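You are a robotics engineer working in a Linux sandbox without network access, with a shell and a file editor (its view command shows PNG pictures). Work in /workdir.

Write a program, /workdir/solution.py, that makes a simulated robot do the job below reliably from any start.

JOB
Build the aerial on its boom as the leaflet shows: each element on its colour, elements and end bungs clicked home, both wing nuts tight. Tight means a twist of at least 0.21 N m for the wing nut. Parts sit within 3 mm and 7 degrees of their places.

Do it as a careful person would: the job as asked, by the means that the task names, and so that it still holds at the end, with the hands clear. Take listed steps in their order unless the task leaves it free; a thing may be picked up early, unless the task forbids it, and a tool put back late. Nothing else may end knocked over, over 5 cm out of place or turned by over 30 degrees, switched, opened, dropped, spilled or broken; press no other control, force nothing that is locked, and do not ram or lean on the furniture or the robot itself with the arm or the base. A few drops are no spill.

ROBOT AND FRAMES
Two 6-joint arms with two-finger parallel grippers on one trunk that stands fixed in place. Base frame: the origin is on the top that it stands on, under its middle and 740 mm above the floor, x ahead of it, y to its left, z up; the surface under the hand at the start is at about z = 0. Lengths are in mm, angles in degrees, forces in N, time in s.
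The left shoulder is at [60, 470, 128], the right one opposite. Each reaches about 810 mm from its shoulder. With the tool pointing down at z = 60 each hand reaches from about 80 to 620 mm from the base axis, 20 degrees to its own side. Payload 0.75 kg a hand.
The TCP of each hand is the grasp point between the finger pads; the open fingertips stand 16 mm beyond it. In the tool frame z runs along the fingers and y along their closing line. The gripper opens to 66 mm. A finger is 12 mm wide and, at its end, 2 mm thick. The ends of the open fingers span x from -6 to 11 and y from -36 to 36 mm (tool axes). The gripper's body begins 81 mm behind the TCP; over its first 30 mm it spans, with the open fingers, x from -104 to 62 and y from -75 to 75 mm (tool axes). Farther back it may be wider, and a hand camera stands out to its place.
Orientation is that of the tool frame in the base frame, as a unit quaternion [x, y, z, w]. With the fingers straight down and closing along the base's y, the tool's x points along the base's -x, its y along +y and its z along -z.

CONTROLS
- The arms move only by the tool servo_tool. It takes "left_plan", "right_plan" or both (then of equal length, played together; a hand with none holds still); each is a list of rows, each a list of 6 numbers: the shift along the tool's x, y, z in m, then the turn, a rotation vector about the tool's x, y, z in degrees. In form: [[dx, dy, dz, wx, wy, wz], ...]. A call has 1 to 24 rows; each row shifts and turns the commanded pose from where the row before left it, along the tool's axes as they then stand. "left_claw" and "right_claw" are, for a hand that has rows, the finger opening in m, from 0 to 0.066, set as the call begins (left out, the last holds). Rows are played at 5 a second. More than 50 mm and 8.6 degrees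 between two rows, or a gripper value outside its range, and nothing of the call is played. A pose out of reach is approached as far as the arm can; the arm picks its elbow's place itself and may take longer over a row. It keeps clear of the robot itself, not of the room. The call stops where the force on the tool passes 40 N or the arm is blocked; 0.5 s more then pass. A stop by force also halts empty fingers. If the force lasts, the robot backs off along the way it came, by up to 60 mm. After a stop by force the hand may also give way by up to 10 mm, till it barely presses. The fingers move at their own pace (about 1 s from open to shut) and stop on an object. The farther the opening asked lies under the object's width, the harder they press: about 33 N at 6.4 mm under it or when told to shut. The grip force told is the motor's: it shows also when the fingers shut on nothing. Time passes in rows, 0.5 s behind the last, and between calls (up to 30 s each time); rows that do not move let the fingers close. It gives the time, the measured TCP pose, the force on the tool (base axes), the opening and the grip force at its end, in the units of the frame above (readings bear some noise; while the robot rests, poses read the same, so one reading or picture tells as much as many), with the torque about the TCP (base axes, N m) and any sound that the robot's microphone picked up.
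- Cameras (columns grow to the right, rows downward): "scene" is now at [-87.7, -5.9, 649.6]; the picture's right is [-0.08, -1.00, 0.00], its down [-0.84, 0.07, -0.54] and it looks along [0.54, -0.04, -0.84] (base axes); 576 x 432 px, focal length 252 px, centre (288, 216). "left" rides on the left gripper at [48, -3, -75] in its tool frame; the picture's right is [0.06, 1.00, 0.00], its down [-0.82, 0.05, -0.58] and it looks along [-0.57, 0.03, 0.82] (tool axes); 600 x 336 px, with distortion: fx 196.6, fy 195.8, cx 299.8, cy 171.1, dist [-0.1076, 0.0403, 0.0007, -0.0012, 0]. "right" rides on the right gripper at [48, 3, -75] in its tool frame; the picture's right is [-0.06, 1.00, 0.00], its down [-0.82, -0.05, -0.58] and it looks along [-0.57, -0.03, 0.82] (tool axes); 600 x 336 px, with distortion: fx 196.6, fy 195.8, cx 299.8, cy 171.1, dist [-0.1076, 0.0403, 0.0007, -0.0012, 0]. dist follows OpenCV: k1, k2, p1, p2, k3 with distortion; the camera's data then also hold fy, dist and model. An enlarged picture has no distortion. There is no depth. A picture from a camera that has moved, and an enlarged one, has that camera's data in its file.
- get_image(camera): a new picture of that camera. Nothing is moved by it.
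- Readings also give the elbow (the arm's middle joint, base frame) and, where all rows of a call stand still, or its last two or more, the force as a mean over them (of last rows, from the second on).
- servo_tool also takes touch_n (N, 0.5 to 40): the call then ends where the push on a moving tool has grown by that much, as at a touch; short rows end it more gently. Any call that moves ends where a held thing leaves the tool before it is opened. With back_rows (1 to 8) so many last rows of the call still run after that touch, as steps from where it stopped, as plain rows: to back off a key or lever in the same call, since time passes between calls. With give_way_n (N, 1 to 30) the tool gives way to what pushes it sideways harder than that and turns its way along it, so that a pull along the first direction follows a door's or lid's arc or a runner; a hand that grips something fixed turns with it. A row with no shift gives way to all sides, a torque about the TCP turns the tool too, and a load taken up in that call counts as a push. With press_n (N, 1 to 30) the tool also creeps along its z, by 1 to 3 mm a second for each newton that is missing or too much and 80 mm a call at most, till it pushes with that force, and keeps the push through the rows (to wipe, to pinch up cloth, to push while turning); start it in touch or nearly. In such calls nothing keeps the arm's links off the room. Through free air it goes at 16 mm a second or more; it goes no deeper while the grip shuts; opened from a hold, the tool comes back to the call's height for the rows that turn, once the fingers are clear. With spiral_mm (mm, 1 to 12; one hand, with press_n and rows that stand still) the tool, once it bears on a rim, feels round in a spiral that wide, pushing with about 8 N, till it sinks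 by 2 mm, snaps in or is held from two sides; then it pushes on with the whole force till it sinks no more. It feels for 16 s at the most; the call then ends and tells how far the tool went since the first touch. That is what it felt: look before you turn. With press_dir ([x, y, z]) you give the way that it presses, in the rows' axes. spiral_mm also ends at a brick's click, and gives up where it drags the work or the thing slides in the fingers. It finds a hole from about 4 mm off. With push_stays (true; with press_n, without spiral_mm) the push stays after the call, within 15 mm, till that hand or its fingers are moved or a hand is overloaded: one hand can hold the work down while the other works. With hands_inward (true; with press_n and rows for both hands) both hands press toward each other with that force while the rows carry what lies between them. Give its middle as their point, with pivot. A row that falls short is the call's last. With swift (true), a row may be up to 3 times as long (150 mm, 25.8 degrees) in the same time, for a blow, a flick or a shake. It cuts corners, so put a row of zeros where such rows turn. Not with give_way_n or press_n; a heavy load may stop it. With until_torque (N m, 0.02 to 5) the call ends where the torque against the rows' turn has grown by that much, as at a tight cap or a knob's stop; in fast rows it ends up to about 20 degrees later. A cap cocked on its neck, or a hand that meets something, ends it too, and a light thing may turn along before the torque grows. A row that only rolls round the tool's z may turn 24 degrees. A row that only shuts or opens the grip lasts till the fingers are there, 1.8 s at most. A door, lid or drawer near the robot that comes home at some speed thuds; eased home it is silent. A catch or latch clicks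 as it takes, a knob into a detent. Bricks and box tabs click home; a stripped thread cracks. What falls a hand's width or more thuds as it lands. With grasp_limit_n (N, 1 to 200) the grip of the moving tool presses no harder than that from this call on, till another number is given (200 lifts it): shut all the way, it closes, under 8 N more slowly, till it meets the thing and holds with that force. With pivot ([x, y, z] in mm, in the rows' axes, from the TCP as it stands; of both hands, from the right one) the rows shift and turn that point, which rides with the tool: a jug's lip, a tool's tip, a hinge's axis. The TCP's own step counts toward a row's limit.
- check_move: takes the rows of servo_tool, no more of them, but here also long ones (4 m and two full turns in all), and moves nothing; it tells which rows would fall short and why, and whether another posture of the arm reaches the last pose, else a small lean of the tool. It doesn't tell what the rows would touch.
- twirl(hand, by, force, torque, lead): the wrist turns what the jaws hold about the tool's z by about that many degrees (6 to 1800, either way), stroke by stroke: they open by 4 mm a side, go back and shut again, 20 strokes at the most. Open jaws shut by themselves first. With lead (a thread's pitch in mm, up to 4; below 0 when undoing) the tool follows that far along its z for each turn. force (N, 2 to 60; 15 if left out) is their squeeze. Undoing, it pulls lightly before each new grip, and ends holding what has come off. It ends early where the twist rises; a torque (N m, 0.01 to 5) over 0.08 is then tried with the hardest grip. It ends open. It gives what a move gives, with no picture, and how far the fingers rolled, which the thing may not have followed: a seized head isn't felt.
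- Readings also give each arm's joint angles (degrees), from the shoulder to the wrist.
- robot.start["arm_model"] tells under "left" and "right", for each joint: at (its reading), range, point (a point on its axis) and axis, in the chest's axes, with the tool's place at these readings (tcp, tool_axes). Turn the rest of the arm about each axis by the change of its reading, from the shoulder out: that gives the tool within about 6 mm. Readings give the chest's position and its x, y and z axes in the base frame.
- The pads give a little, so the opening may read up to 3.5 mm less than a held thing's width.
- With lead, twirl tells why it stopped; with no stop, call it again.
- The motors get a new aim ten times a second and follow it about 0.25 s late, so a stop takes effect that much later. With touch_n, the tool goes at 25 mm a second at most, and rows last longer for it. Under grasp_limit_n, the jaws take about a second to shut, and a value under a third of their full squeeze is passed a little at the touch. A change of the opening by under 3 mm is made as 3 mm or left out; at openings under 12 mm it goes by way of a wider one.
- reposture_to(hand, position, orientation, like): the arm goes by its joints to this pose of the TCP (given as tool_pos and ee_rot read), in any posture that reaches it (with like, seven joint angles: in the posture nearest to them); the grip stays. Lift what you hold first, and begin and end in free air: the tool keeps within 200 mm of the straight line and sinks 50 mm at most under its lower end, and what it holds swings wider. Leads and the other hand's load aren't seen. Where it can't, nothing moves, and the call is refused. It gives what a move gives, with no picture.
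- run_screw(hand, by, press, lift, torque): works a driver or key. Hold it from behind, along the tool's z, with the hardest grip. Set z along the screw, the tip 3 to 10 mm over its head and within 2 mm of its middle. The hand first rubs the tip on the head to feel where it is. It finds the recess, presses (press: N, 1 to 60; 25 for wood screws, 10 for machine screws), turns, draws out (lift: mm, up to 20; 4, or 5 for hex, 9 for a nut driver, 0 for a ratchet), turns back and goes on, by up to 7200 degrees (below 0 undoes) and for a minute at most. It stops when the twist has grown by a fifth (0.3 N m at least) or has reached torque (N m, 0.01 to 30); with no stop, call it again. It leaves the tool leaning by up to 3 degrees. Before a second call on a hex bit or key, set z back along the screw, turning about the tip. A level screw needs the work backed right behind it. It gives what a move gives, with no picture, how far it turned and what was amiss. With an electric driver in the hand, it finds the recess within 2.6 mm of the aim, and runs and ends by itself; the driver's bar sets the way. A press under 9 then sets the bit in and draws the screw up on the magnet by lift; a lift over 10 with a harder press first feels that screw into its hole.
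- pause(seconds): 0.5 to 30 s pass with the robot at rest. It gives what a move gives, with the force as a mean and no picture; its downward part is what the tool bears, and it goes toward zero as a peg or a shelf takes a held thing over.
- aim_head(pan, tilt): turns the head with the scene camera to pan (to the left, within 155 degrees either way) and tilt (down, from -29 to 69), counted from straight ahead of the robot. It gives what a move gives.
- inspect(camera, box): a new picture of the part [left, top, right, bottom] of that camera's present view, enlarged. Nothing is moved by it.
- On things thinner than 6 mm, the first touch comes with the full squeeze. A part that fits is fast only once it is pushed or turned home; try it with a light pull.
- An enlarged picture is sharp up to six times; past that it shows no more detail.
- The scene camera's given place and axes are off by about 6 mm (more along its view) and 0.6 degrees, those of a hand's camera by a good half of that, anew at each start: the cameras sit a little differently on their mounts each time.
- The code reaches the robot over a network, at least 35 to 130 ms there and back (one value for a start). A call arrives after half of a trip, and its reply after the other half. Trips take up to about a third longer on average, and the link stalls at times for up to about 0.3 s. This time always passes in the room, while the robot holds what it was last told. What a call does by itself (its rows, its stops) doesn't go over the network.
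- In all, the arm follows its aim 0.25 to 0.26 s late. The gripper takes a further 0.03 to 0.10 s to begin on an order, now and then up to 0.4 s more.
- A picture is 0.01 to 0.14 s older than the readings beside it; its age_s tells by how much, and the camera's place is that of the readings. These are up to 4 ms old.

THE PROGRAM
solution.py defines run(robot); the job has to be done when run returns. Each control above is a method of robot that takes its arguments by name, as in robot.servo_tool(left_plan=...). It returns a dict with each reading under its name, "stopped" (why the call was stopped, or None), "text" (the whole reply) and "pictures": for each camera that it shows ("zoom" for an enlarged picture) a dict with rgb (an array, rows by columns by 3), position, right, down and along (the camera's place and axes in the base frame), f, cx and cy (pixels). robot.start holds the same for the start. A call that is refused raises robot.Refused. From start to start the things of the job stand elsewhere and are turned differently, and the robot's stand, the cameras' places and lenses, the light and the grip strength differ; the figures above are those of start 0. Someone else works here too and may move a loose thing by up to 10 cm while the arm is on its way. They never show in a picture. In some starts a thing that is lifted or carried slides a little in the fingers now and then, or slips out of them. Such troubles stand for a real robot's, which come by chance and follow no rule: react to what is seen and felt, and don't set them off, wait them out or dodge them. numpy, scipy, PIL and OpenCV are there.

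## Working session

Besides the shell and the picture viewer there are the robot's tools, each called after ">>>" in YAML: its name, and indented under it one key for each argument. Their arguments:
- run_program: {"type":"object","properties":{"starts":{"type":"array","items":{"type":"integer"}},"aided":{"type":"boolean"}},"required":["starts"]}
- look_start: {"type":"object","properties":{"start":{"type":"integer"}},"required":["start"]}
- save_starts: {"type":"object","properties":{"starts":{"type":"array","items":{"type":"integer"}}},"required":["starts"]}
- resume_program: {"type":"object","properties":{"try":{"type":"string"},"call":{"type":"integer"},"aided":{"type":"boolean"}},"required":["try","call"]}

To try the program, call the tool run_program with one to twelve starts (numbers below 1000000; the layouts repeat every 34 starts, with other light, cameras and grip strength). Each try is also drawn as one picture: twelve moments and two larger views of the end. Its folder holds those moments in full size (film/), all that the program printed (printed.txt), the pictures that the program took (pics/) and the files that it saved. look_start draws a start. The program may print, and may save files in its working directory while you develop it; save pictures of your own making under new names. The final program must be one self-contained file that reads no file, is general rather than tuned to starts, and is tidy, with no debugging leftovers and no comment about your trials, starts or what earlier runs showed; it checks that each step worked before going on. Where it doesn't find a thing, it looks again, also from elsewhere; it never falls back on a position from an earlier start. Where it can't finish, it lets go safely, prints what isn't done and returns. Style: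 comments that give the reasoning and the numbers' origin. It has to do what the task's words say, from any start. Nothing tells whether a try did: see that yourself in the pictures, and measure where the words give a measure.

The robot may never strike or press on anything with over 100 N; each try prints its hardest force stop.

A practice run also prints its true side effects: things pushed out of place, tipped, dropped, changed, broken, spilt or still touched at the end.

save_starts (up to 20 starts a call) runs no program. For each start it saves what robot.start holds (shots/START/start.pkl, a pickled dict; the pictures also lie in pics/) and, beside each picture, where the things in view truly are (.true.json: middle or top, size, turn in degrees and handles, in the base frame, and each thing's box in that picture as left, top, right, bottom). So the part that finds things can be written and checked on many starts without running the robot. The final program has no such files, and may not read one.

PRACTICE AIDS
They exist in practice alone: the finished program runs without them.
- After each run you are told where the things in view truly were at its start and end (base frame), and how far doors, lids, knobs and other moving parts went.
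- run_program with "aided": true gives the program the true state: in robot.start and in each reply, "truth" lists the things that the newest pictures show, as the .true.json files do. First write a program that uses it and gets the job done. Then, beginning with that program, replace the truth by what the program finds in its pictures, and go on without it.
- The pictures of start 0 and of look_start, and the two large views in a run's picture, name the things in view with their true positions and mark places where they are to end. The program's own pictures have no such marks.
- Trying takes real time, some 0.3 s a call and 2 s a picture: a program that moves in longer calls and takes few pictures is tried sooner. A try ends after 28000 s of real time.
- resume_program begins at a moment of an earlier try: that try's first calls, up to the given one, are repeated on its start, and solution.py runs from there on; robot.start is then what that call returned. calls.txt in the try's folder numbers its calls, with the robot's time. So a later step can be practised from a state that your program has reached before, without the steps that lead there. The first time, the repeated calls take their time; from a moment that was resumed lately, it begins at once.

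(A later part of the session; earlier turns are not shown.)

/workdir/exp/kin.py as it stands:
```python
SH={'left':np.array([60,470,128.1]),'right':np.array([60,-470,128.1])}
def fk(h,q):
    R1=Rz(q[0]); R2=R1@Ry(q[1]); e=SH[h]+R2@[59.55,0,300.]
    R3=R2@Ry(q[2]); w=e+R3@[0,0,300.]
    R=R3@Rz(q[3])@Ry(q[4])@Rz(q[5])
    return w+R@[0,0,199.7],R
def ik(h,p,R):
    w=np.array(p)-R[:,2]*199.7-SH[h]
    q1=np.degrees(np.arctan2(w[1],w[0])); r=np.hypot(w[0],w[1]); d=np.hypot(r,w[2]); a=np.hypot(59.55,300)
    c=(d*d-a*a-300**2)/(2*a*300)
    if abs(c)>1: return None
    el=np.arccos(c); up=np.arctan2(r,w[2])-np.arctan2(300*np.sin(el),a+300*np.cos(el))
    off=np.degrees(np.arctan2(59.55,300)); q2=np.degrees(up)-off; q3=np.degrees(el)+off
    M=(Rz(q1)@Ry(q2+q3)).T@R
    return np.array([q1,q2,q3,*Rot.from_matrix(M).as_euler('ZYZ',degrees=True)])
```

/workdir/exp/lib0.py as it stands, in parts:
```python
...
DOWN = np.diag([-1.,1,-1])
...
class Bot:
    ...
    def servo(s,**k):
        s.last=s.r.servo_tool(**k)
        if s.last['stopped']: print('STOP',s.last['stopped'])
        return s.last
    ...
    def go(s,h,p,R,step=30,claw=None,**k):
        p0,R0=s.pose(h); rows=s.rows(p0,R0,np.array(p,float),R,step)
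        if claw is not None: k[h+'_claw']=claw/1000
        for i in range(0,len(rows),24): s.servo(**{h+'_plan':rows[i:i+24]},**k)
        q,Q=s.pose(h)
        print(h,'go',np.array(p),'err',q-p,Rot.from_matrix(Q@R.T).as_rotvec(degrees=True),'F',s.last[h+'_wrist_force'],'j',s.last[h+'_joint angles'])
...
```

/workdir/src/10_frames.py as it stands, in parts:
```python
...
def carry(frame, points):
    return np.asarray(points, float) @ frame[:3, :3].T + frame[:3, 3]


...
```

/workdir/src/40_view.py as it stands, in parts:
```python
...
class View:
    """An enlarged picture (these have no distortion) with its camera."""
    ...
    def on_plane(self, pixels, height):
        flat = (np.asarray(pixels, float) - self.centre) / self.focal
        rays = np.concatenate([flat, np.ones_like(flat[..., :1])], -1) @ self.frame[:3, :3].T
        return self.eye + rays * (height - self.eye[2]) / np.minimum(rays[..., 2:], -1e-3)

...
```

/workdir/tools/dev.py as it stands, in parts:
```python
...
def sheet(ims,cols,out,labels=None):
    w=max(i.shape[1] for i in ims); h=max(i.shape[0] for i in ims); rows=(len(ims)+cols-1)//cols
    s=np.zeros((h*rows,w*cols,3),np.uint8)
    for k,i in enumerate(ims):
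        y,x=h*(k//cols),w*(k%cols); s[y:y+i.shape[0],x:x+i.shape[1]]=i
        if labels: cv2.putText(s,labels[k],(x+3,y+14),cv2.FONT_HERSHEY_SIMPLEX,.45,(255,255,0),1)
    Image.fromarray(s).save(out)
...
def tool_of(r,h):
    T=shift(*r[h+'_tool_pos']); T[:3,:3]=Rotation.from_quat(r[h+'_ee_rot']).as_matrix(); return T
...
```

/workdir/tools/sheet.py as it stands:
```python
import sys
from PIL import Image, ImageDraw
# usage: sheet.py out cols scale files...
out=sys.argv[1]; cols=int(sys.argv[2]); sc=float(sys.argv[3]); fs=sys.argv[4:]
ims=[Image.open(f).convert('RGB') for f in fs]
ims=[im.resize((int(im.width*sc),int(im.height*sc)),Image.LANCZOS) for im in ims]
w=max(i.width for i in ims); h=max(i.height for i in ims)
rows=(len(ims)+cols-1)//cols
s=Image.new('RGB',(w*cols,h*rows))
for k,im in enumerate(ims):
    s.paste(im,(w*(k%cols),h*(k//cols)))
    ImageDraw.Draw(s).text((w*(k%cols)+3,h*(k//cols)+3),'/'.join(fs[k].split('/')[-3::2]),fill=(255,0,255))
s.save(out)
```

```bash
cd /workdir && python3 -c "
import pickle,numpy as np
np.set_printoptions(precision=2,suppress=True,linewidth=200)
L=pickle.load(open('runs/009_start1/fric.pkl','rb'))
q0=L[0][1]
for t,q,m,tm in L: print(t,round(q[0]-q0[0],2),m-q0,'   lag',q-m)
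"
```

```text
base 0.0 [ 0.1  -0.87 -0.33  0.03  0.46 -0.02]    lag [-0.1   0.87  0.33 -0.03 -0.46  0.02]
stair 0.1 [ 0.11 -0.78 -0.03  0.03  0.08 -0.01]    lag [-0.01  0.88  0.13  0.07  0.02  0.11]
stair 0.2 [ 0.17 -0.69  0.05  0.04  0.07  0.06]    lag [0.03 0.89 0.15 0.16 0.13 0.14]
stair 0.3 [ 0.2  -0.31  0.08  0.26  0.45  0.07]    lag [ 0.1   0.61  0.22  0.04 -0.15  0.23]
stair 0.4 [ 0.23 -0.19  0.08  0.27  0.49  0.1 ]    lag [ 0.17  0.59  0.32  0.13 -0.09  0.3 ]
stair 0.5 [ 0.29 -0.21  0.43  0.45  0.31  0.15]    lag [0.21 0.71 0.07 0.05 0.19 0.35]
stair 0.6 [ 0.47 -0.21  0.65  0.48  0.41  0.21]    lag [ 0.13  0.81 -0.05  0.12  0.19  0.39]
stair 0.7 [ 0.61 -0.18  0.81  0.58  0.47  0.34]    lag [ 0.09  0.88 -0.11  0.12  0.23  0.36]
stair 0.8 [ 0.77 -0.06  0.8   0.61  0.67  0.5 ]    lag [ 0.03  0.86 -0.    0.19  0.13  0.3 ]
stair 0.9 [ 0.88 -0.02  0.95  0.63  0.64  0.72]    lag [ 0.02  0.92 -0.05  0.27  0.26  0.18]
stair 1.0 [0.92 0.21 0.98 0.75 0.77 0.98]    lag [0.08 0.79 0.02 0.25 0.23 0.02]
stair 1.1 [1.04 0.28 1.05 0.87 1.03 0.98]    lag [0.06 0.82 0.05 0.23 0.07 0.12]
stair 1.2 [1.07 0.38 0.99 1.05 1.13 1.  ]    lag [0.13 0.82 0.21 0.15 0.07 0.2 ]
stair 1.3 [1.15 0.53 1.14 1.12 1.48 1.08]    lag [ 0.15  0.77  0.16  0.18 -0.18  0.22]
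stair 1.4 [1.24 0.64 1.11 1.21 1.47 1.16]    lag [ 0.16  0.76  0.29  0.19 -0.07  0.24]
stair 1.5 [1.25 0.7  1.5  1.23 1.18 1.16]    lag [ 0.25  0.8  -0.    0.27  0.32  0.34]
stair 1.6 [1.37 1.02 1.53 1.4  1.71 1.15]    lag [ 0.23  0.58  0.07  0.2  -0.11  0.45]
stair 1.7 [1.45 1.11 1.45 1.49 1.78 1.22]    lag [ 0.25  0.59  0.25  0.21 -0.08  0.48]
stair 1.8 [1.55 1.12 1.47 1.66 1.72 1.32]    lag [0.25 0.68 0.33 0.14 0.08 0.48]
stair 1.9 [1.78 1.09 1.68 1.62 1.62 2.  ]    lag [ 0.12  0.81  0.22  0.28  0.28 -0.1 ]
stair 2.0 [1.81 1.33 1.76 1.84 1.77 2.02]    lag [ 0.19  0.67  0.24  0.16  0.23 -0.02]
stair 2.1 [1.91 1.4  2.04 1.88 1.73 2.11]    lag [ 0.19  0.7   0.06  0.22  0.37 -0.01]
stair 2.2 [1.98 1.65 2.09 2.12 2.05 2.04]    lag [0.22 0.55 0.11 0.08 0.15 0.16]
stair 2.3 [2.17 1.68 2.04 2.15 2.24 2.12]    lag [0.13 0.62 0.26 0.15 0.06 0.18]
stair 2.4 [2.35 1.67 2.12 2.17 2.17 2.29]    lag [0.05 0.73 0.28 0.23 0.23 0.11]
stair 2.5 [2.35 1.82 2.17 2.53 2.25 2.27]    lag [ 0.15  0.68  0.33 -0.03  0.25  0.23]
stair 2.6 [2.46 1.78 2.43 2.49 2.28 2.37]    lag [0.14 0.82 0.17 0.11 0.32 0.23]
stair 2.7 [2.64 1.88 2.43 2.52 2.33 2.43]    lag [0.06 0.82 0.27 0.18 0.37 0.27]
stair 2.8 [2.63 1.95 2.57 2.79 2.34 2.4 ]    lag [0.17 0.85 0.23 0.01 0.46 0.4 ]
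stair 2.9 [2.66 2.24 2.73 2.82 2.78 2.42]    lag [0.24 0.66 0.17 0.08 0.12 0.48]
stair 3.0 [2.74 2.21 2.84 2.82 2.7  2.39]    lag [0.26 0.79 0.16 0.18 0.3  0.61]
stair 3.1 [2.88 2.49 2.78 3.02 3.01 2.97]    lag [0.22 0.61 0.32 0.08 0.09 0.13]
stair 3.2 [2.99 2.42 3.05 3.12 2.88 2.95]    lag [0.21 0.78 0.15 0.08 0.32 0.25]
stair 3.3 [3.2  2.5  3.36 3.12 2.9  3.04]    lag [ 0.1   0.8  -0.06  0.18  0.4   0.26]
stair 3.4 [3.43 2.56 3.27 3.08 3.01 3.27]    lag [-0.03  0.84  0.13  0.32  0.39  0.13]
stair 3.5 [3.4  2.67 3.3  3.38 3.25 3.33]    lag [0.1  0.83 0.2  0.12 0.25 0.17]
rest 3.5 [3.44 2.68 3.38 3.32 3.24 3.37]    lag [0.06 0.82 0.12 0.18 0.26 0.13]
rest 3.5 [3.44 2.6  3.64 3.39 2.97 3.35]    lag [ 0.06  0.9  -0.14  0.11  0.53  0.15]
rest 3.5 [3.47 2.63 3.7  3.32 2.97 3.39]    lag [ 0.03  0.87 -0.2   0.18  0.53  0.11]
stair 3.4 [3.46 2.67 3.66 3.36 3.29 3.38]    lag [-0.06  0.73 -0.26  0.04  0.11  0.02]
stair 3.3 [3.41 2.69 3.63 3.36 3.3  3.33]    lag [-0.11  0.61 -0.33 -0.06 -0.   -0.03]
stair 3.2 [3.32 2.7  3.6  3.23 3.1  3.25]    lag [-0.12  0.5  -0.4  -0.03  0.1  -0.05]
stair 3.1 [3.28 2.78 3.3  3.13 3.25 3.23]    lag [-0.18  0.32 -0.2  -0.03 -0.15 -0.13]
stair 3.0 [3.29 2.76 3.29 2.88 3.22 3.26]    lag [-0.29  0.24 -0.29  0.12 -0.22 -0.26]
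stair 2.9 [3.13 2.72 3.35 2.81 2.89 3.1 ]    lag [-0.23  0.18 -0.45  0.09  0.01 -0.2 ]
stair 2.8 [3.04 2.81 3.17 2.81 2.97 3.13]    lag [-0.24 -0.01 -0.37 -0.01 -0.17 -0.33]
stair 2.7 [2.77 2.76 3.05 2.91 2.99 2.85]    lag [-0.07 -0.06 -0.35 -0.21 -0.29 -0.15]
stair 2.6 [2.8  2.71 2.96 2.52 2.68 2.8 ]    lag [-0.2  -0.11 -0.36  0.08 -0.08 -0.2 ]
stair 2.5 [2.57 2.69 2.97 2.61 2.36 2.56]    lag [-0.07 -0.19 -0.47 -0.11  0.14 -0.06]
stair 2.4 [2.53 2.77 2.8  2.51 2.22 2.64]    lag [-0.13 -0.37 -0.4  -0.11  0.18 -0.24]
stair 2.3 [2.46 2.74 2.75 2.56 2.2  2.56]    lag [-0.16 -0.44 -0.45 -0.26  0.1  -0.26]
stair 2.2 [2.3  2.64 2.72 2.51 2.02 2.41]    lag [-0.1  -0.44 -0.52 -0.31  0.18 -0.21]
stair 2.1 [2.12 2.73 2.29 2.46 2.21 2.24]    lag [-0.02 -0.63 -0.19 -0.36 -0.11 -0.14]
stair 2.0 [2.1  2.7  2.26 2.26 1.97 2.12]    lag [-0.1  -0.7  -0.26 -0.26  0.03 -0.12]
stair 1.9 [2.   2.67 2.26 2.16 1.93 2.15]    lag [-0.1  -0.77 -0.36 -0.26 -0.03 -0.25]
stair 1.8 [1.85 2.72 1.83 2.13 2.15 2.13]    lag [-0.05 -0.92 -0.03 -0.33 -0.35 -0.33]
stair 1.7 [1.79 2.52 2.14 1.7  1.85 2.1 ]    lag [-0.09 -0.82 -0.44  0.   -0.15 -0.4 ]
stair 1.6 [1.72 2.61 1.66 1.58 2.   2.05]    lag [-0.12 -1.01 -0.06  0.02 -0.4  -0.45]
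stair 1.5 [1.48 2.62 1.61 1.7  1.87 1.68]    lag [ 0.02 -1.12 -0.11 -0.2  -0.37 -0.18]
stair 1.4 [1.49 2.56 1.62 1.48 1.45 1.7 ]    lag [-0.09 -1.16 -0.22 -0.08 -0.05 -0.3 ]
stair 1.3 [1.4  2.44 1.65 1.53 1.29 1.61]    lag [-0.1  -1.14 -0.35 -0.23  0.01 -0.31]
stair 1.2 [1.25 2.51 1.31 1.31 1.27 1.14]    lag [-0.05 -1.31 -0.11 -0.11 -0.07  0.06]
stair 1.1 [1.13 2.49 1.27 1.37 1.24 1.01]    lag [-0.03 -1.39 -0.17 -0.27 -0.14  0.09]
stair 1.0 [1.14 2.53 1.13 1.21 1.36 1.04]    lag [-0.14 -1.53 -0.13 -0.21 -0.36 -0.04]
stair 0.9 [0.99 2.38 1.07 1.08 1.18 0.78]    lag [-0.09 -1.48 -0.17 -0.18 -0.28  0.12]
stair 0.8 [0.74 2.36 1.04 1.1  0.82 0.53]    lag [ 0.06 -1.56 -0.24 -0.3  -0.02  0.27]
stair 0.7 [0.76 2.38 0.91 0.94 0.94 0.56]    lag [-0.06 -1.68 -0.21 -0.24 -0.24  0.14]
stair 0.6 [0.71 1.93 0.84 0.77 0.42 0.65]    lag [-0.11 -1.33 -0.24 -0.17  0.18 -0.05]
stair 0.5 [0.63 1.91 0.83 0.76 0.44 0.57]    lag [-0.13 -1.41 -0.33 -0.26  0.06 -0.07]
stair 0.4 [0.49 1.84 0.83 0.67 0.44 0.43]    lag [-0.09 -1.44 -0.43 -0.27 -0.04 -0.03]
stair 0.3 [0.42 1.82 0.53 0.32 0.47 0.39]    lag [-0.12 -1.52 -0.23 -0.02 -0.17 -0.09]
stair 0.2 [0.36 1.77 0.15 0.29 0.57 0.34]    lag [-0.16 -1.57  0.05 -0.09 -0.37 -0.14]
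stair 0.1 [0.29 1.79 0.07 0.2  0.57 0.39]    lag [-0.19 -1.69  0.03 -0.1  -0.47 -0.29]
stair 0.0 [0.12 1.63 0.05 0.24 0.34 0.21]    lag [-0.12 -1.63 -0.05 -0.24 -0.34 -0.21]
rest 0.0 [ 0.06  1.55 -0.09  0.3   0.3   0.16]    lag [-0.06 -1.55  0.09 -0.3  -0.3  -0.16]
rest 0.0 [ 0.09  1.57 -0.26  0.21  0.38  0.19]    lag [-0.09 -1.57  0.26 -0.21 -0.38 -0.19]
rest 0.0 [ 0.07  1.57 -0.39  0.21  0.51  0.17]    lag [-0.07 -1.57  0.39 -0.21 -0.51 -0.17]
stair 0.25 [ 0.14  1.63 -0.2   0.22  0.26  0.24]    lag [ 0.11 -1.38  0.45  0.03 -0.01  0.01]
stair 0.5 [0.35 1.53 0.09 0.48 0.3  0.32]    lag [ 0.15 -1.03  0.41  0.02  0.2   0.18]
stair 0.75 [0.67 1.44 0.84 0.62 0.19 0.61]    lag [ 0.08 -0.69 -0.09  0.13  0.56  0.14]
stair 1.0 [0.91 1.58 0.68 0.76 0.76 0.73]    lag [ 0.09 -0.58  0.32  0.24  0.24  0.27]
stair 1.25 [1.09 1.51 0.92 1.14 1.05 0.89]    lag [ 0.16 -0.26  0.33  0.11  0.2   0.36]
stair 1.5 [1.33 1.48 1.03 1.29 1.36 1.47]    lag [0.17 0.02 0.47 0.21 0.14 0.03]
stair 1.75 [1.56 1.59 1.18 1.84 1.52 1.65]    lag [ 0.19  0.16  0.57 -0.09  0.23  0.1 ]
stair 2.0 [1.78 1.63 1.46 2.08 1.82 1.85]    lag [ 0.22  0.37  0.54 -0.08  0.18  0.15]
stair 2.25 [1.92 1.63 1.72 2.38 1.93 1.96]    lag [ 0.33  0.62  0.53 -0.13  0.32  0.29]
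stair 2.5 [2.34 1.79 2.06 2.35 2.24 2.27]    lag [0.16 0.71 0.44 0.15 0.26 0.23]
stair 2.75 [2.73 2.05 2.24 2.39 2.52 2.54]    lag [0.02 0.7  0.51 0.36 0.23 0.21]
stair 3.0 [2.85 2.15 2.7  2.82 2.74 2.5 ]    lag [0.15 0.85 0.3  0.18 0.26 0.5 ]
stair 3.25 [3.02 2.51 2.78 3.06 3.14 3.11]    lag [0.23 0.74 0.47 0.19 0.11 0.14]
stair 3.5 [3.16 2.71 3.15 3.44 3.43 3.21]    lag [0.34 0.79 0.35 0.06 0.07 0.29]
rest 3.5 [3.35 2.74 3.23 3.4  3.4  3.4 ]    lag [0.15 0.76 0.27 0.1  0.1  0.1 ]
rest 3.5 [3.36 2.71 3.36 3.41 3.3  3.4 ]    lag [0.14 0.79 0.14 0.09 0.2  0.1 ]
rest 3.5 [3.39 2.65 3.53 3.41 3.19 3.42]    lag [ 0.11  0.85 -0.03  0.09  0.31  0.08]
stair 3.25 [3.38 2.67 3.51 3.33 3.28 3.31]    lag [-0.13  0.58 -0.26 -0.08 -0.03 -0.06]
stair 3.0 [3.11 2.76 3.36 3.29 3.36 3.05]    lag [-0.11  0.24 -0.36 -0.29 -0.36 -0.05]
stair 2.75 [2.79 2.68 3.14 2.91 2.98 2.88]    lag [-0.04  0.07 -0.39 -0.16 -0.23 -0.13]
stair 2.5 [2.56 2.7  2.82 2.75 2.89 2.66]    lag [-0.06 -0.2  -0.32 -0.25 -0.39 -0.16]
stair 2.25 [2.36 2.71 2.45 2.26 2.74 2.63]    lag [-0.11 -0.46 -0.2  -0.01 -0.49 -0.38]
stair 2.0 [2.14 2.67 2.27 1.97 2.18 2.31]    lag [-0.14 -0.67 -0.27  0.03 -0.18 -0.31]
stair 1.75 [1.85 2.68 1.92 1.79 2.13 1.7 ]    lag [-0.1  -0.93 -0.17 -0.04 -0.38  0.05]
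stair 1.5 [1.59 2.69 1.58 1.46 1.94 1.47]    lag [-0.09 -1.19 -0.08  0.04 -0.44  0.03]
stair 1.25 [1.4  2.55 1.57 1.37 1.44 1.28]    lag [-0.15 -1.3  -0.32 -0.12 -0.19 -0.03]
stair 1.0 [1.19 2.56 1.34 1.24 1.28 1.2 ]    lag [-0.19 -1.56 -0.34 -0.24 -0.28 -0.2 ]
stair 0.75 [0.79 2.48 1.11 0.92 1.21 0.83]    lag [-0.04 -1.73 -0.36 -0.17 -0.46 -0.08]
stair 0.5 [0.59 1.83 1.16 0.71 0.44 0.64]    lag [-0.09 -1.33 -0.66 -0.21  0.06 -0.14]
stair 0.25 [0.34 1.84 0.67 0.49 0.46 0.42]    lag [-0.09 -1.59 -0.42 -0.24 -0.21 -0.17]
stair 0.0 [0.02 1.83 0.05 0.26 0.45 0.23]    lag [-0.02 -1.83 -0.05 -0.26 -0.45 -0.23]
rest 0.0 [ 0.01  1.79 -0.06  0.25  0.44  0.34]    lag [-0.01 -1.79  0.06 -0.25 -0.44 -0.34]
rest 0.0 [-0.03  1.69 -0.07  0.24  0.39  0.3 ]    lag [ 0.03 -1.69  0.07 -0.24 -0.39 -0.3 ]
rest 0.0 [ 0.    1.6  -0.04  0.23  0.29  0.33]    lag [-0.   -1.6   0.04 -0.23 -0.29 -0.33]
jump 4.0 [3.85 3.01 3.88 3.69 3.33 3.85]    lag [0.15 0.99 0.12 0.31 0.67 0.15]
rest 4.0 [3.83 3.22 3.91 3.92 3.54 3.8 ]    lag [0.17 0.78 0.09 0.08 0.46 0.2 ]
rest 4.0 [3.84 3.24 3.98 3.94 3.62 3.8 ]    lag [0.16 0.76 0.02 0.06 0.38 0.2 ]
rest 4.0 [3.87 3.29 4.01 3.88 3.63 3.85]    lag [ 0.13  0.71 -0.01  0.12  0.37  0.15]
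rest 4.0 [3.84 3.34 3.95 3.96 3.71 3.8 ]    lag [0.16 0.66 0.05 0.04 0.29 0.2 ]
jump 0.0 [0.07 1.75 0.55 0.29 0.35 0.28]    lag [-0.07 -1.75 -0.55 -0.29 -0.35 -0.28]
rest 0.0 [0.03 1.69 0.43 0.35 0.3  0.23]    lag [-0.03 -1.69 -0.43 -0.35 -0.3  -0.23]
rest 0.0 [0.05 1.66 0.37 0.27 0.31 0.26]    lag [-0.05 -1.66 -0.37 -0.27 -0.31 -0.26]
rest 0.0 [0.02 1.65 0.29 0.34 0.31 0.22]    lag [-0.02 -1.65 -0.29 -0.34 -0.31 -0.22]
rest 0.0 [0.02 1.54 0.39 0.33 0.16 0.23]    lag [-0.02 -1.54 -0.39 -0.33 -0.16 -0.23]
jump 4.0 [3.83 3.1  3.81 3.79 3.54 3.7 ]    lag [0.17 0.9  0.19 0.21 0.46 0.3 ]
rest 4.0 [3.84 3.38 3.69 3.95 3.93 3.71]    lag [0.16 0.62 0.31 0.05 0.07 0.29]
rest 4.0 [3.85 3.37 3.72 3.95 3.91 3.72]    lag [0.15 0.63 0.28 0.05 0.09 0.28]
rest 4.0 [3.85 3.36 3.76 3.95 3.88 3.71]    lag [0.15 0.64 0.24 0.05 0.12 0.29]
rest 4.0 [3.82 3.41 3.74 4.04 3.93 3.68]    lag [ 0.18  0.59  0.26 -0.04  0.07  0.32]
jump 0.0 [0.02 1.43 1.07 0.36 0.07 0.22]    lag [-0.02 -1.43 -1.07 -0.36 -0.07 -0.22]
rest 0.0 [0.03 1.37 0.84 0.34 0.03 0.23]    lag [-0.03 -1.37 -0.84 -0.34 -0.03 -0.23]
rest 0.0 [ 0.03  1.28  0.89  0.33 -0.09  0.23]    lag [-0.03 -1.28 -0.89 -0.33  0.09 -0.23]
rest 0.0 [ 0.    1.26  0.88  0.4  -0.13  0.2 ]    lag [-0.   -1.26 -0.88 -0.4   0.13 -0.2 ]
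rest 0.0 [ 0.03  1.24  0.83  0.31 -0.14  0.23]    lag [-0.03 -1.24 -0.83 -0.31  0.14 -0.23]
```

```bash
cd /workdir && cat > exp/e6.py <<'EOF'
def run(robot):
    b=Bot(robot); h='right'
    def show(t,r): print(t,r['time'],r[h+'_tool_pos'],r[h+'_ee_rot'],r[h+'_joint angles'],r[h+'_wrist_force'],r['pictures'][h]['position'] if r.get('pictures') else '')
    for P in ([378,-100,150],[378,-100,120],[378,-100,150],[350,-100,150]):
        b.go(h,P,DOWN); show('go',b.last)
        for k in range(3): show('pause',robot.pause(seconds=1+4*k))
        show('pic',robot.get_image(camera=h))
        for k in range(4): show('still',b.servo(right_plan=[[0]*6]*2))
        show('pic',robot.get_image(camera=h))
    print(b.last['text'])
    r=robot.get_image(camera=h)['pictures'][h]; print({k:v for k,v in r.items() if k!='rgb'})
    print(robot.check_move(right_plan=[[0.01,0,0,0,0,0]]))
EOF
cat exp/lib0.py exp/kin.py exp/e6.py > solution.py
```

```text
(no output)
```

>>> run_program:
  starts: [1]
  aided: true

```text
start 1: the program crashed; ended at 18 s after 5 calls; force stops 0; side effects: none; picture: runs/010_start1/film.png
truly, at the start (base frame, mm): loop dipole middle [275.0, 403.0, 9.0], turned 96.0 degrees; brass matching block middle [514.0, 45.0, 9.0], turned 49.0 degrees; orange rain cover middle [295.0, 19.0, 11.0], turned 17.0 degrees; three-rod reflector middle [376.0, 294.0, 42.0], turned 90.0 degrees; red element middle [320.0, -521.0, 9.0], turned -48.0 degrees; yellow element middle [463.0, -284.0, 9.0], turned 83.0 degrees; green element middle [431.0, -28.0, 9.0], turned 3.0 degrees; blue element middle [109.0, -229.0, 9.0], turned 14.0 degrees; white element middle [161.0, -27.0, 9.0], turned -113.0 degrees; wing nut middle [367.0, -382.0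, 7.0], turned 75.0 degrees; wing nut middle [459.0, -346.0, 7.0], turned 144.0 degrees; black end bung middle [315.0, 187.0, 12.0], turned -113.0 degrees; black end bung middle [237.0, 70.0, 12.0], turned -109.0 degrees; aerial boom middle [378.0, -10.0, 56.0], turned -90.0 degrees; leaflet middle [676.0, -3.0, 133.0], turned -92.0 degrees
truly, at the end (base frame, mm): loop dipole middle [275.0, 403.0, 9.0], turned 96.0 degrees; brass matching block middle [514.0, 45.0, 9.0], turned 49.0 degrees; orange rain cover middle [295.0, 19.0, 11.0], turned 17.0 degrees; three-rod reflector middle [376.0, 294.0, 42.0], turned 90.0 degrees; red element middle [320.0, -521.0, 9.0], turned -48.0 degrees; yellow element middle [463.0, -284.0, 9.0], turned 83.0 degrees; green element middle [431.0, -28.0, 9.0], turned 3.0 degrees; blue element middle [109.0, -229.0, 9.0], turned 14.0 degrees; white element middle [161.0, -27.0, 9.0], turned -113.0 degrees; wing nut middle [367.0, -382.0, 7.0], turned 75.0 degrees; wing nut middle [459.0, -346.0, 7.0], turned 144.0 degrees; black end bung middle [315.0, 187.0, 12.0], turned -113.0 degrees; black end bung middle [237.0, 70.0, 12.0], turned -109.0 degrees; aerial boom middle [378.0, -10.0, 56.0], turned -90.0 degrees; leaflet middle [676.0, -3.0, 133.0], turned -92.0 degrees
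right go [ 378 -100  150] err [-1.8  0.1  9.3] [ 0.57 -0.46  0.11] F [0.7, 0.7, 2.0] j [49.5, 25.9, 0.0, 66.6, 0.1, 86.8, 49.4]
go 1.6 [376.2, -99.9, 159.3] [-0.001, 1.0, 0.005, 0.004] [49.5, 25.9, 0.0, 66.6, 0.1, 86.8, 49.4] [0.7, 0.7, 2.0] 
pause 3.1 [376.6, -99.7, 157.0] [-0.001, 1.0, 0.004, 0.004] [49.5, 26.1, 0.0, 66.7, 0.1, 86.6, 49.4] [0.1, 0.3, 1.9] 
pause 8.7 [376.7, -100.1, 155.5] [0.0, 1.0, 0.004, 0.003] [49.4, 26.2, 0.0, 66.8, 0.1, 86.6, 49.3] [0.3, 1.2, 1.8] 
pause 18.3 [376.9, -100.7, 153.4] [0.0, 1.0, 0.002, 0.001] [49.4, 26.3, 0.0, 67.0, 0.1, 86.5, 49.3] [-0.8, -0.5, 0.3] 
Traceback (most recent call last):
  File "solution.py", line 63, in run
    show('pic',robot.get_image(camera=h))
    ~~~~^^^^^^^^^^^^^^^^^^^^^^^^^^^^^^^^^
  File "solution.py", line 59, in show
    def show(t,r): print(t,r['time'],r[h+'_tool_pos'],r[h+'_ee_rot'],r[h+'_joint angles'],r[h+'_wrist_force'],r['pictures'][h]['position'] if r.get('pictures') else '')
                           ~^^^^^^^^
KeyError: 'time'
```

```bash
cd /workdir && cat runs/010_start1/printed.txt | cut -c1-900
```

```text
right go [ 378 -100  150] err [-1.8  0.1  9.3] [ 0.57 -0.46  0.11] F [0.7, 0.7, 2.0] j [49.5, 25.9, 0.0, 66.6, 0.1, 86.8, 49.4]
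go 1.6 [376.2, -99.9, 159.3] [-0.001, 1.0, 0.005, 0.004] [49.5, 25.9, 0.0, 66.6, 0.1, 86.8, 49.4] [0.7, 0.7, 2.0] 
pause 3.1 [376.6, -99.7, 157.0] [-0.001, 1.0, 0.004, 0.004] [49.5, 26.1, 0.0, 66.7, 0.1, 86.6, 49.4] [0.1, 0.3, 1.9] 
pause 8.7 [376.7, -100.1, 155.5] [0.0, 1.0, 0.004, 0.003] [49.4, 26.2, 0.0, 66.8, 0.1, 86.6, 49.3] [0.3, 1.2, 1.8] 
pause 18.3 [376.9, -100.7, 153.4] [0.0, 1.0, 0.002, 0.001] [49.4, 26.3, 0.0, 67.0, 0.1, 86.5, 49.3] [-0.8, -0.5, 0.3] 
Traceback (most recent call last):
  File "solution.py", line 63, in run
    show('pic',robot.get_image(camera=h))
    ~~~~^^^^^^^^^^^^^^^^^^^^^^^^^^^^^^^^^
  File "solution.py", line 59, in show
    def show(t,r): print(t,r['time'],r[h+'_tool_pos'],r[h+'_ee_rot'],r[h+'_joint angles'],r[h+'_wrist_force'],r['pictures'][h]['position'] if r.get('pictures') else '')
                           ~^^^^^^^^
KeyError: 'time'
```

```bash
cd /workdir
python3 - <<'EOF'
exec(open('/workdir/tools/dev.py').read())
L=pickle.load(open('/workdir/runs/007_start0/log.pkl','rb'))
ims=[c['rgb'] for n,h,c,z,r in L if n=='other']+[z['rgb'] for n,h,c,z,r in L if n=='other'][:1]
ims+= [L[0][3]['rgb'],L[12][3]['rgb']]
sheet(ims,2,'pics/a.png')
EOF
ls runs/003_start0/pics | head -30
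```

```text
000_left.json
000_left.png
000_right.json
000_right.png
000_scene.json
000_scene.png
002_scene.json
002_scene.png
003_zoom.json
003_zoom.png
004_zoom.json
004_zoom.png
005_zoom.json
005_zoom.png
006_zoom.json
006_zoom.png
007_zoom.json
007_zoom.png
008_zoom.json
008_zoom.png
009_zoom.json
009_zoom.png
010_zoom.json
010_zoom.png
011_zoom.json
011_zoom.png
012_zoom.json
012_zoom.png
013_zoom.json
013_zoom.png
```

View /workdir/pics/a.png

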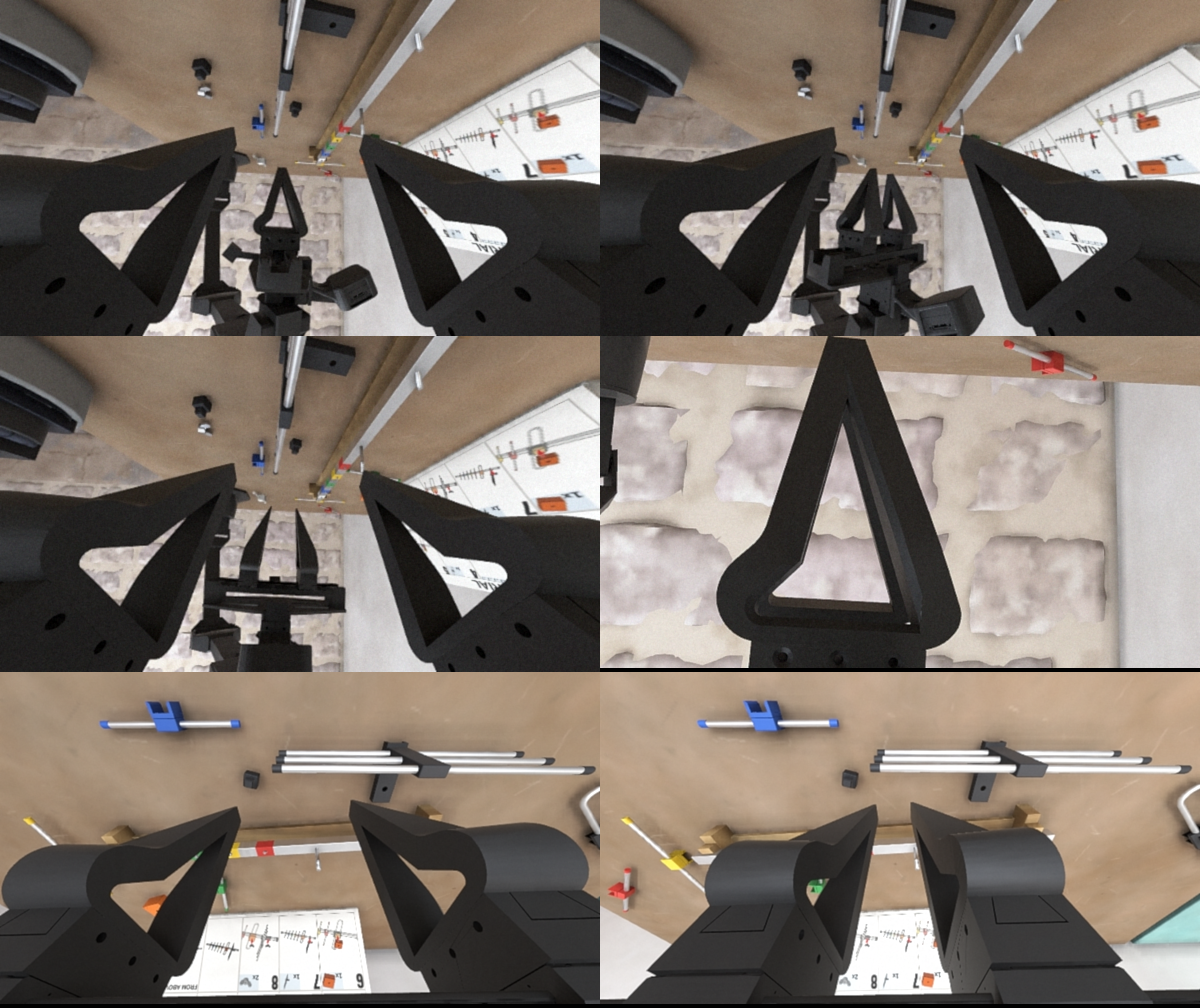

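```bash
cd /workdir && python3 - <<'EOF'
exec(open('/workdir/tools/dev.py').read())
L=pickle.load(open('/workdir/runs/007_start0/log.pkl','rb'))
O=[x for x in L if x[0]=='other']
ims=[]
for k,plane in ((0,'xz'),(2,'yz')):
    n,h,c,z,r=O[k]; T=tool_of(r,'right')
    a,b=np.meshgrid(np.arange(-130,130,.4),np.arange(-200,40,.4))
    P=np.stack([a,0*a,b],-1) if plane=='xz' else np.stack([0*a,a,b],-1)
    P=carry(T,P.reshape(-1,3))-c['position']; Q=np.c_[P@c['right'],P@c['down'],P@c['along']]
    print(carry(inv(T),c['position']))
    K=np.array([[c['f'],0,c['cx']-.5],[0,c['fy'],c['cy']-.5],[0,0,1]])
    u=cv2.projectPoints(Q,np.zeros(3),np.zeros(3),K,np.array(c['dist']))[0].reshape(a.shape+(2,)).astype(np.float32)
    im=cv2.remap(c['rgb'],u[...,0],u[...,1],cv2.INTER_CUBIC); im=(255*(im/255.)**.6).astype(np.uint8)
    for g in range(-120,130,20): cv2.line(im,(int((g+130)/.4),0),(int((g+130)/.4),600),(255,0,0) if g==0 else (0,160,0),1); cv2.putText(im,str(g),(int((g+130)/.4),10),0,.35,(255,255,0))
    for g in range(-200,40,20): cv2.line(im,(0,int((g+200)/.4)),(650,int((g+200)/.4)),(255,0,0) if g==0 else (0,160,0),1); cv2.putText(im,str(g),(0,int((g+200)/.4)),0,.35,(255,255,0))
    ims.append(im)
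sheet(ims,2,'pics/a.png')
EOF
```

```text
[  1.22 239.81 -32.54]
[-238.8     0.32  -30.4 ]
```

View /workdir/pics/a.png

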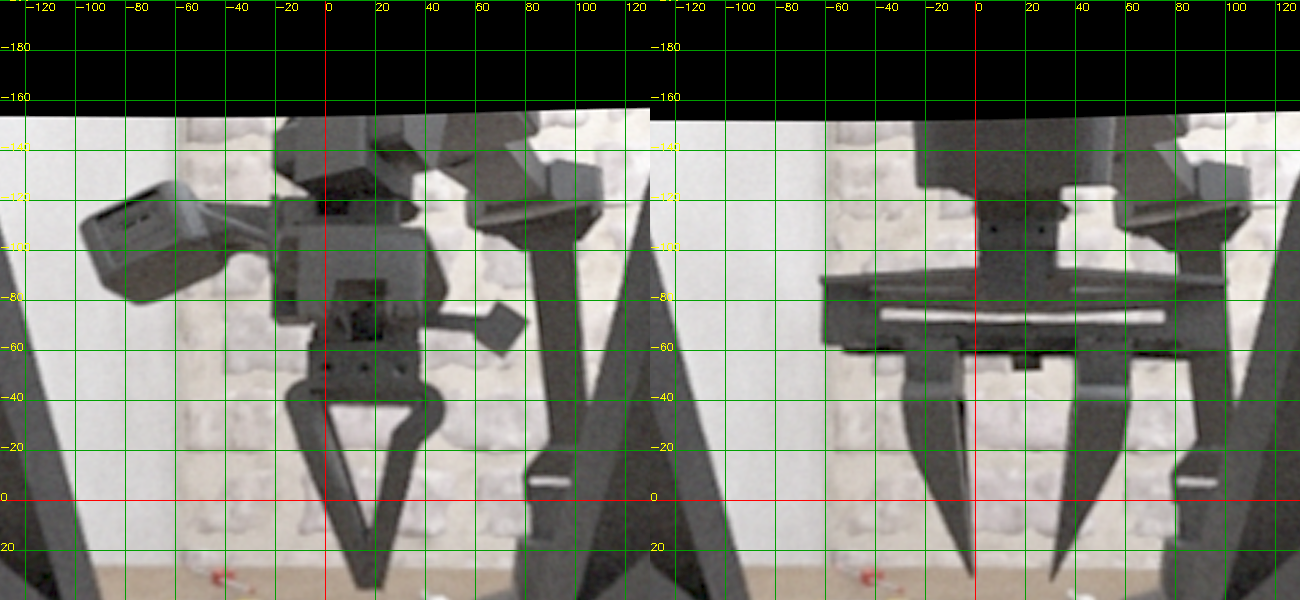

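```bash
cd /workdir && python3 - <<'EOF'
exec(open('/workdir/tools/dev.py').read())
d=pickle.load(open('shots/0/start.pkl','rb')); v=View(d['pictures']['scene'])
for name,px,z in (('post',[(256,335),(301,335),(278,311),(278,357)],0),('lbase',[(130,305),(110,283),(70,285),(125,340),(92,370),(78,400),(20,432)],0),('rbase',[(416,275),(432,256),(470,257),(420,305),(450,340),(484,387),(531,380)],0),('table',[(135,128),(92,384),(575,337),(450,130)],0)):
    print(name,v.on_plane(np.array(px,float),z)[:,:2].round())
# leaflet pictures
print(json.load(open('shots/1/pics/000_scene.true.json'))['things'][-1])
EOF
python3 tools/sheet.py pics/a.png 3 1 shots/{2,5,8,11,13,16}/pics/000_scene.png
```

```text
post [[ -0.  61.]
 [ -9. -44.]
 [ 49.   6.]
 [-49.  12.]]
lbase [[  94.  373.]
 [ 155.  439.]
 [ 158.  541.]
 [  14.  365.]
 [ -41.  421.]
 [ -94.  433.]
 [-137.  528.]]
rbase [[ 110. -365.]
 [ 160. -428.]
 [ 148. -532.]
 [  35. -347.]
 [ -48. -388.]
 [-141. -422.]
 [-137. -529.]]
table [[ 780.  523.]
 [ -67.  413.]
 [ -66. -682.]
 [ 667. -704.]]
{'name': 'leaflet', 'centre': [676.0, -3.0, 133.0], 'size': [420.0, 193.0, 265.0], 'yaw': -92.0, 'tilt': 0, 'foot_top_z': [0.0, 265.0], 'box': [197, 79, 331, 178]}
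```

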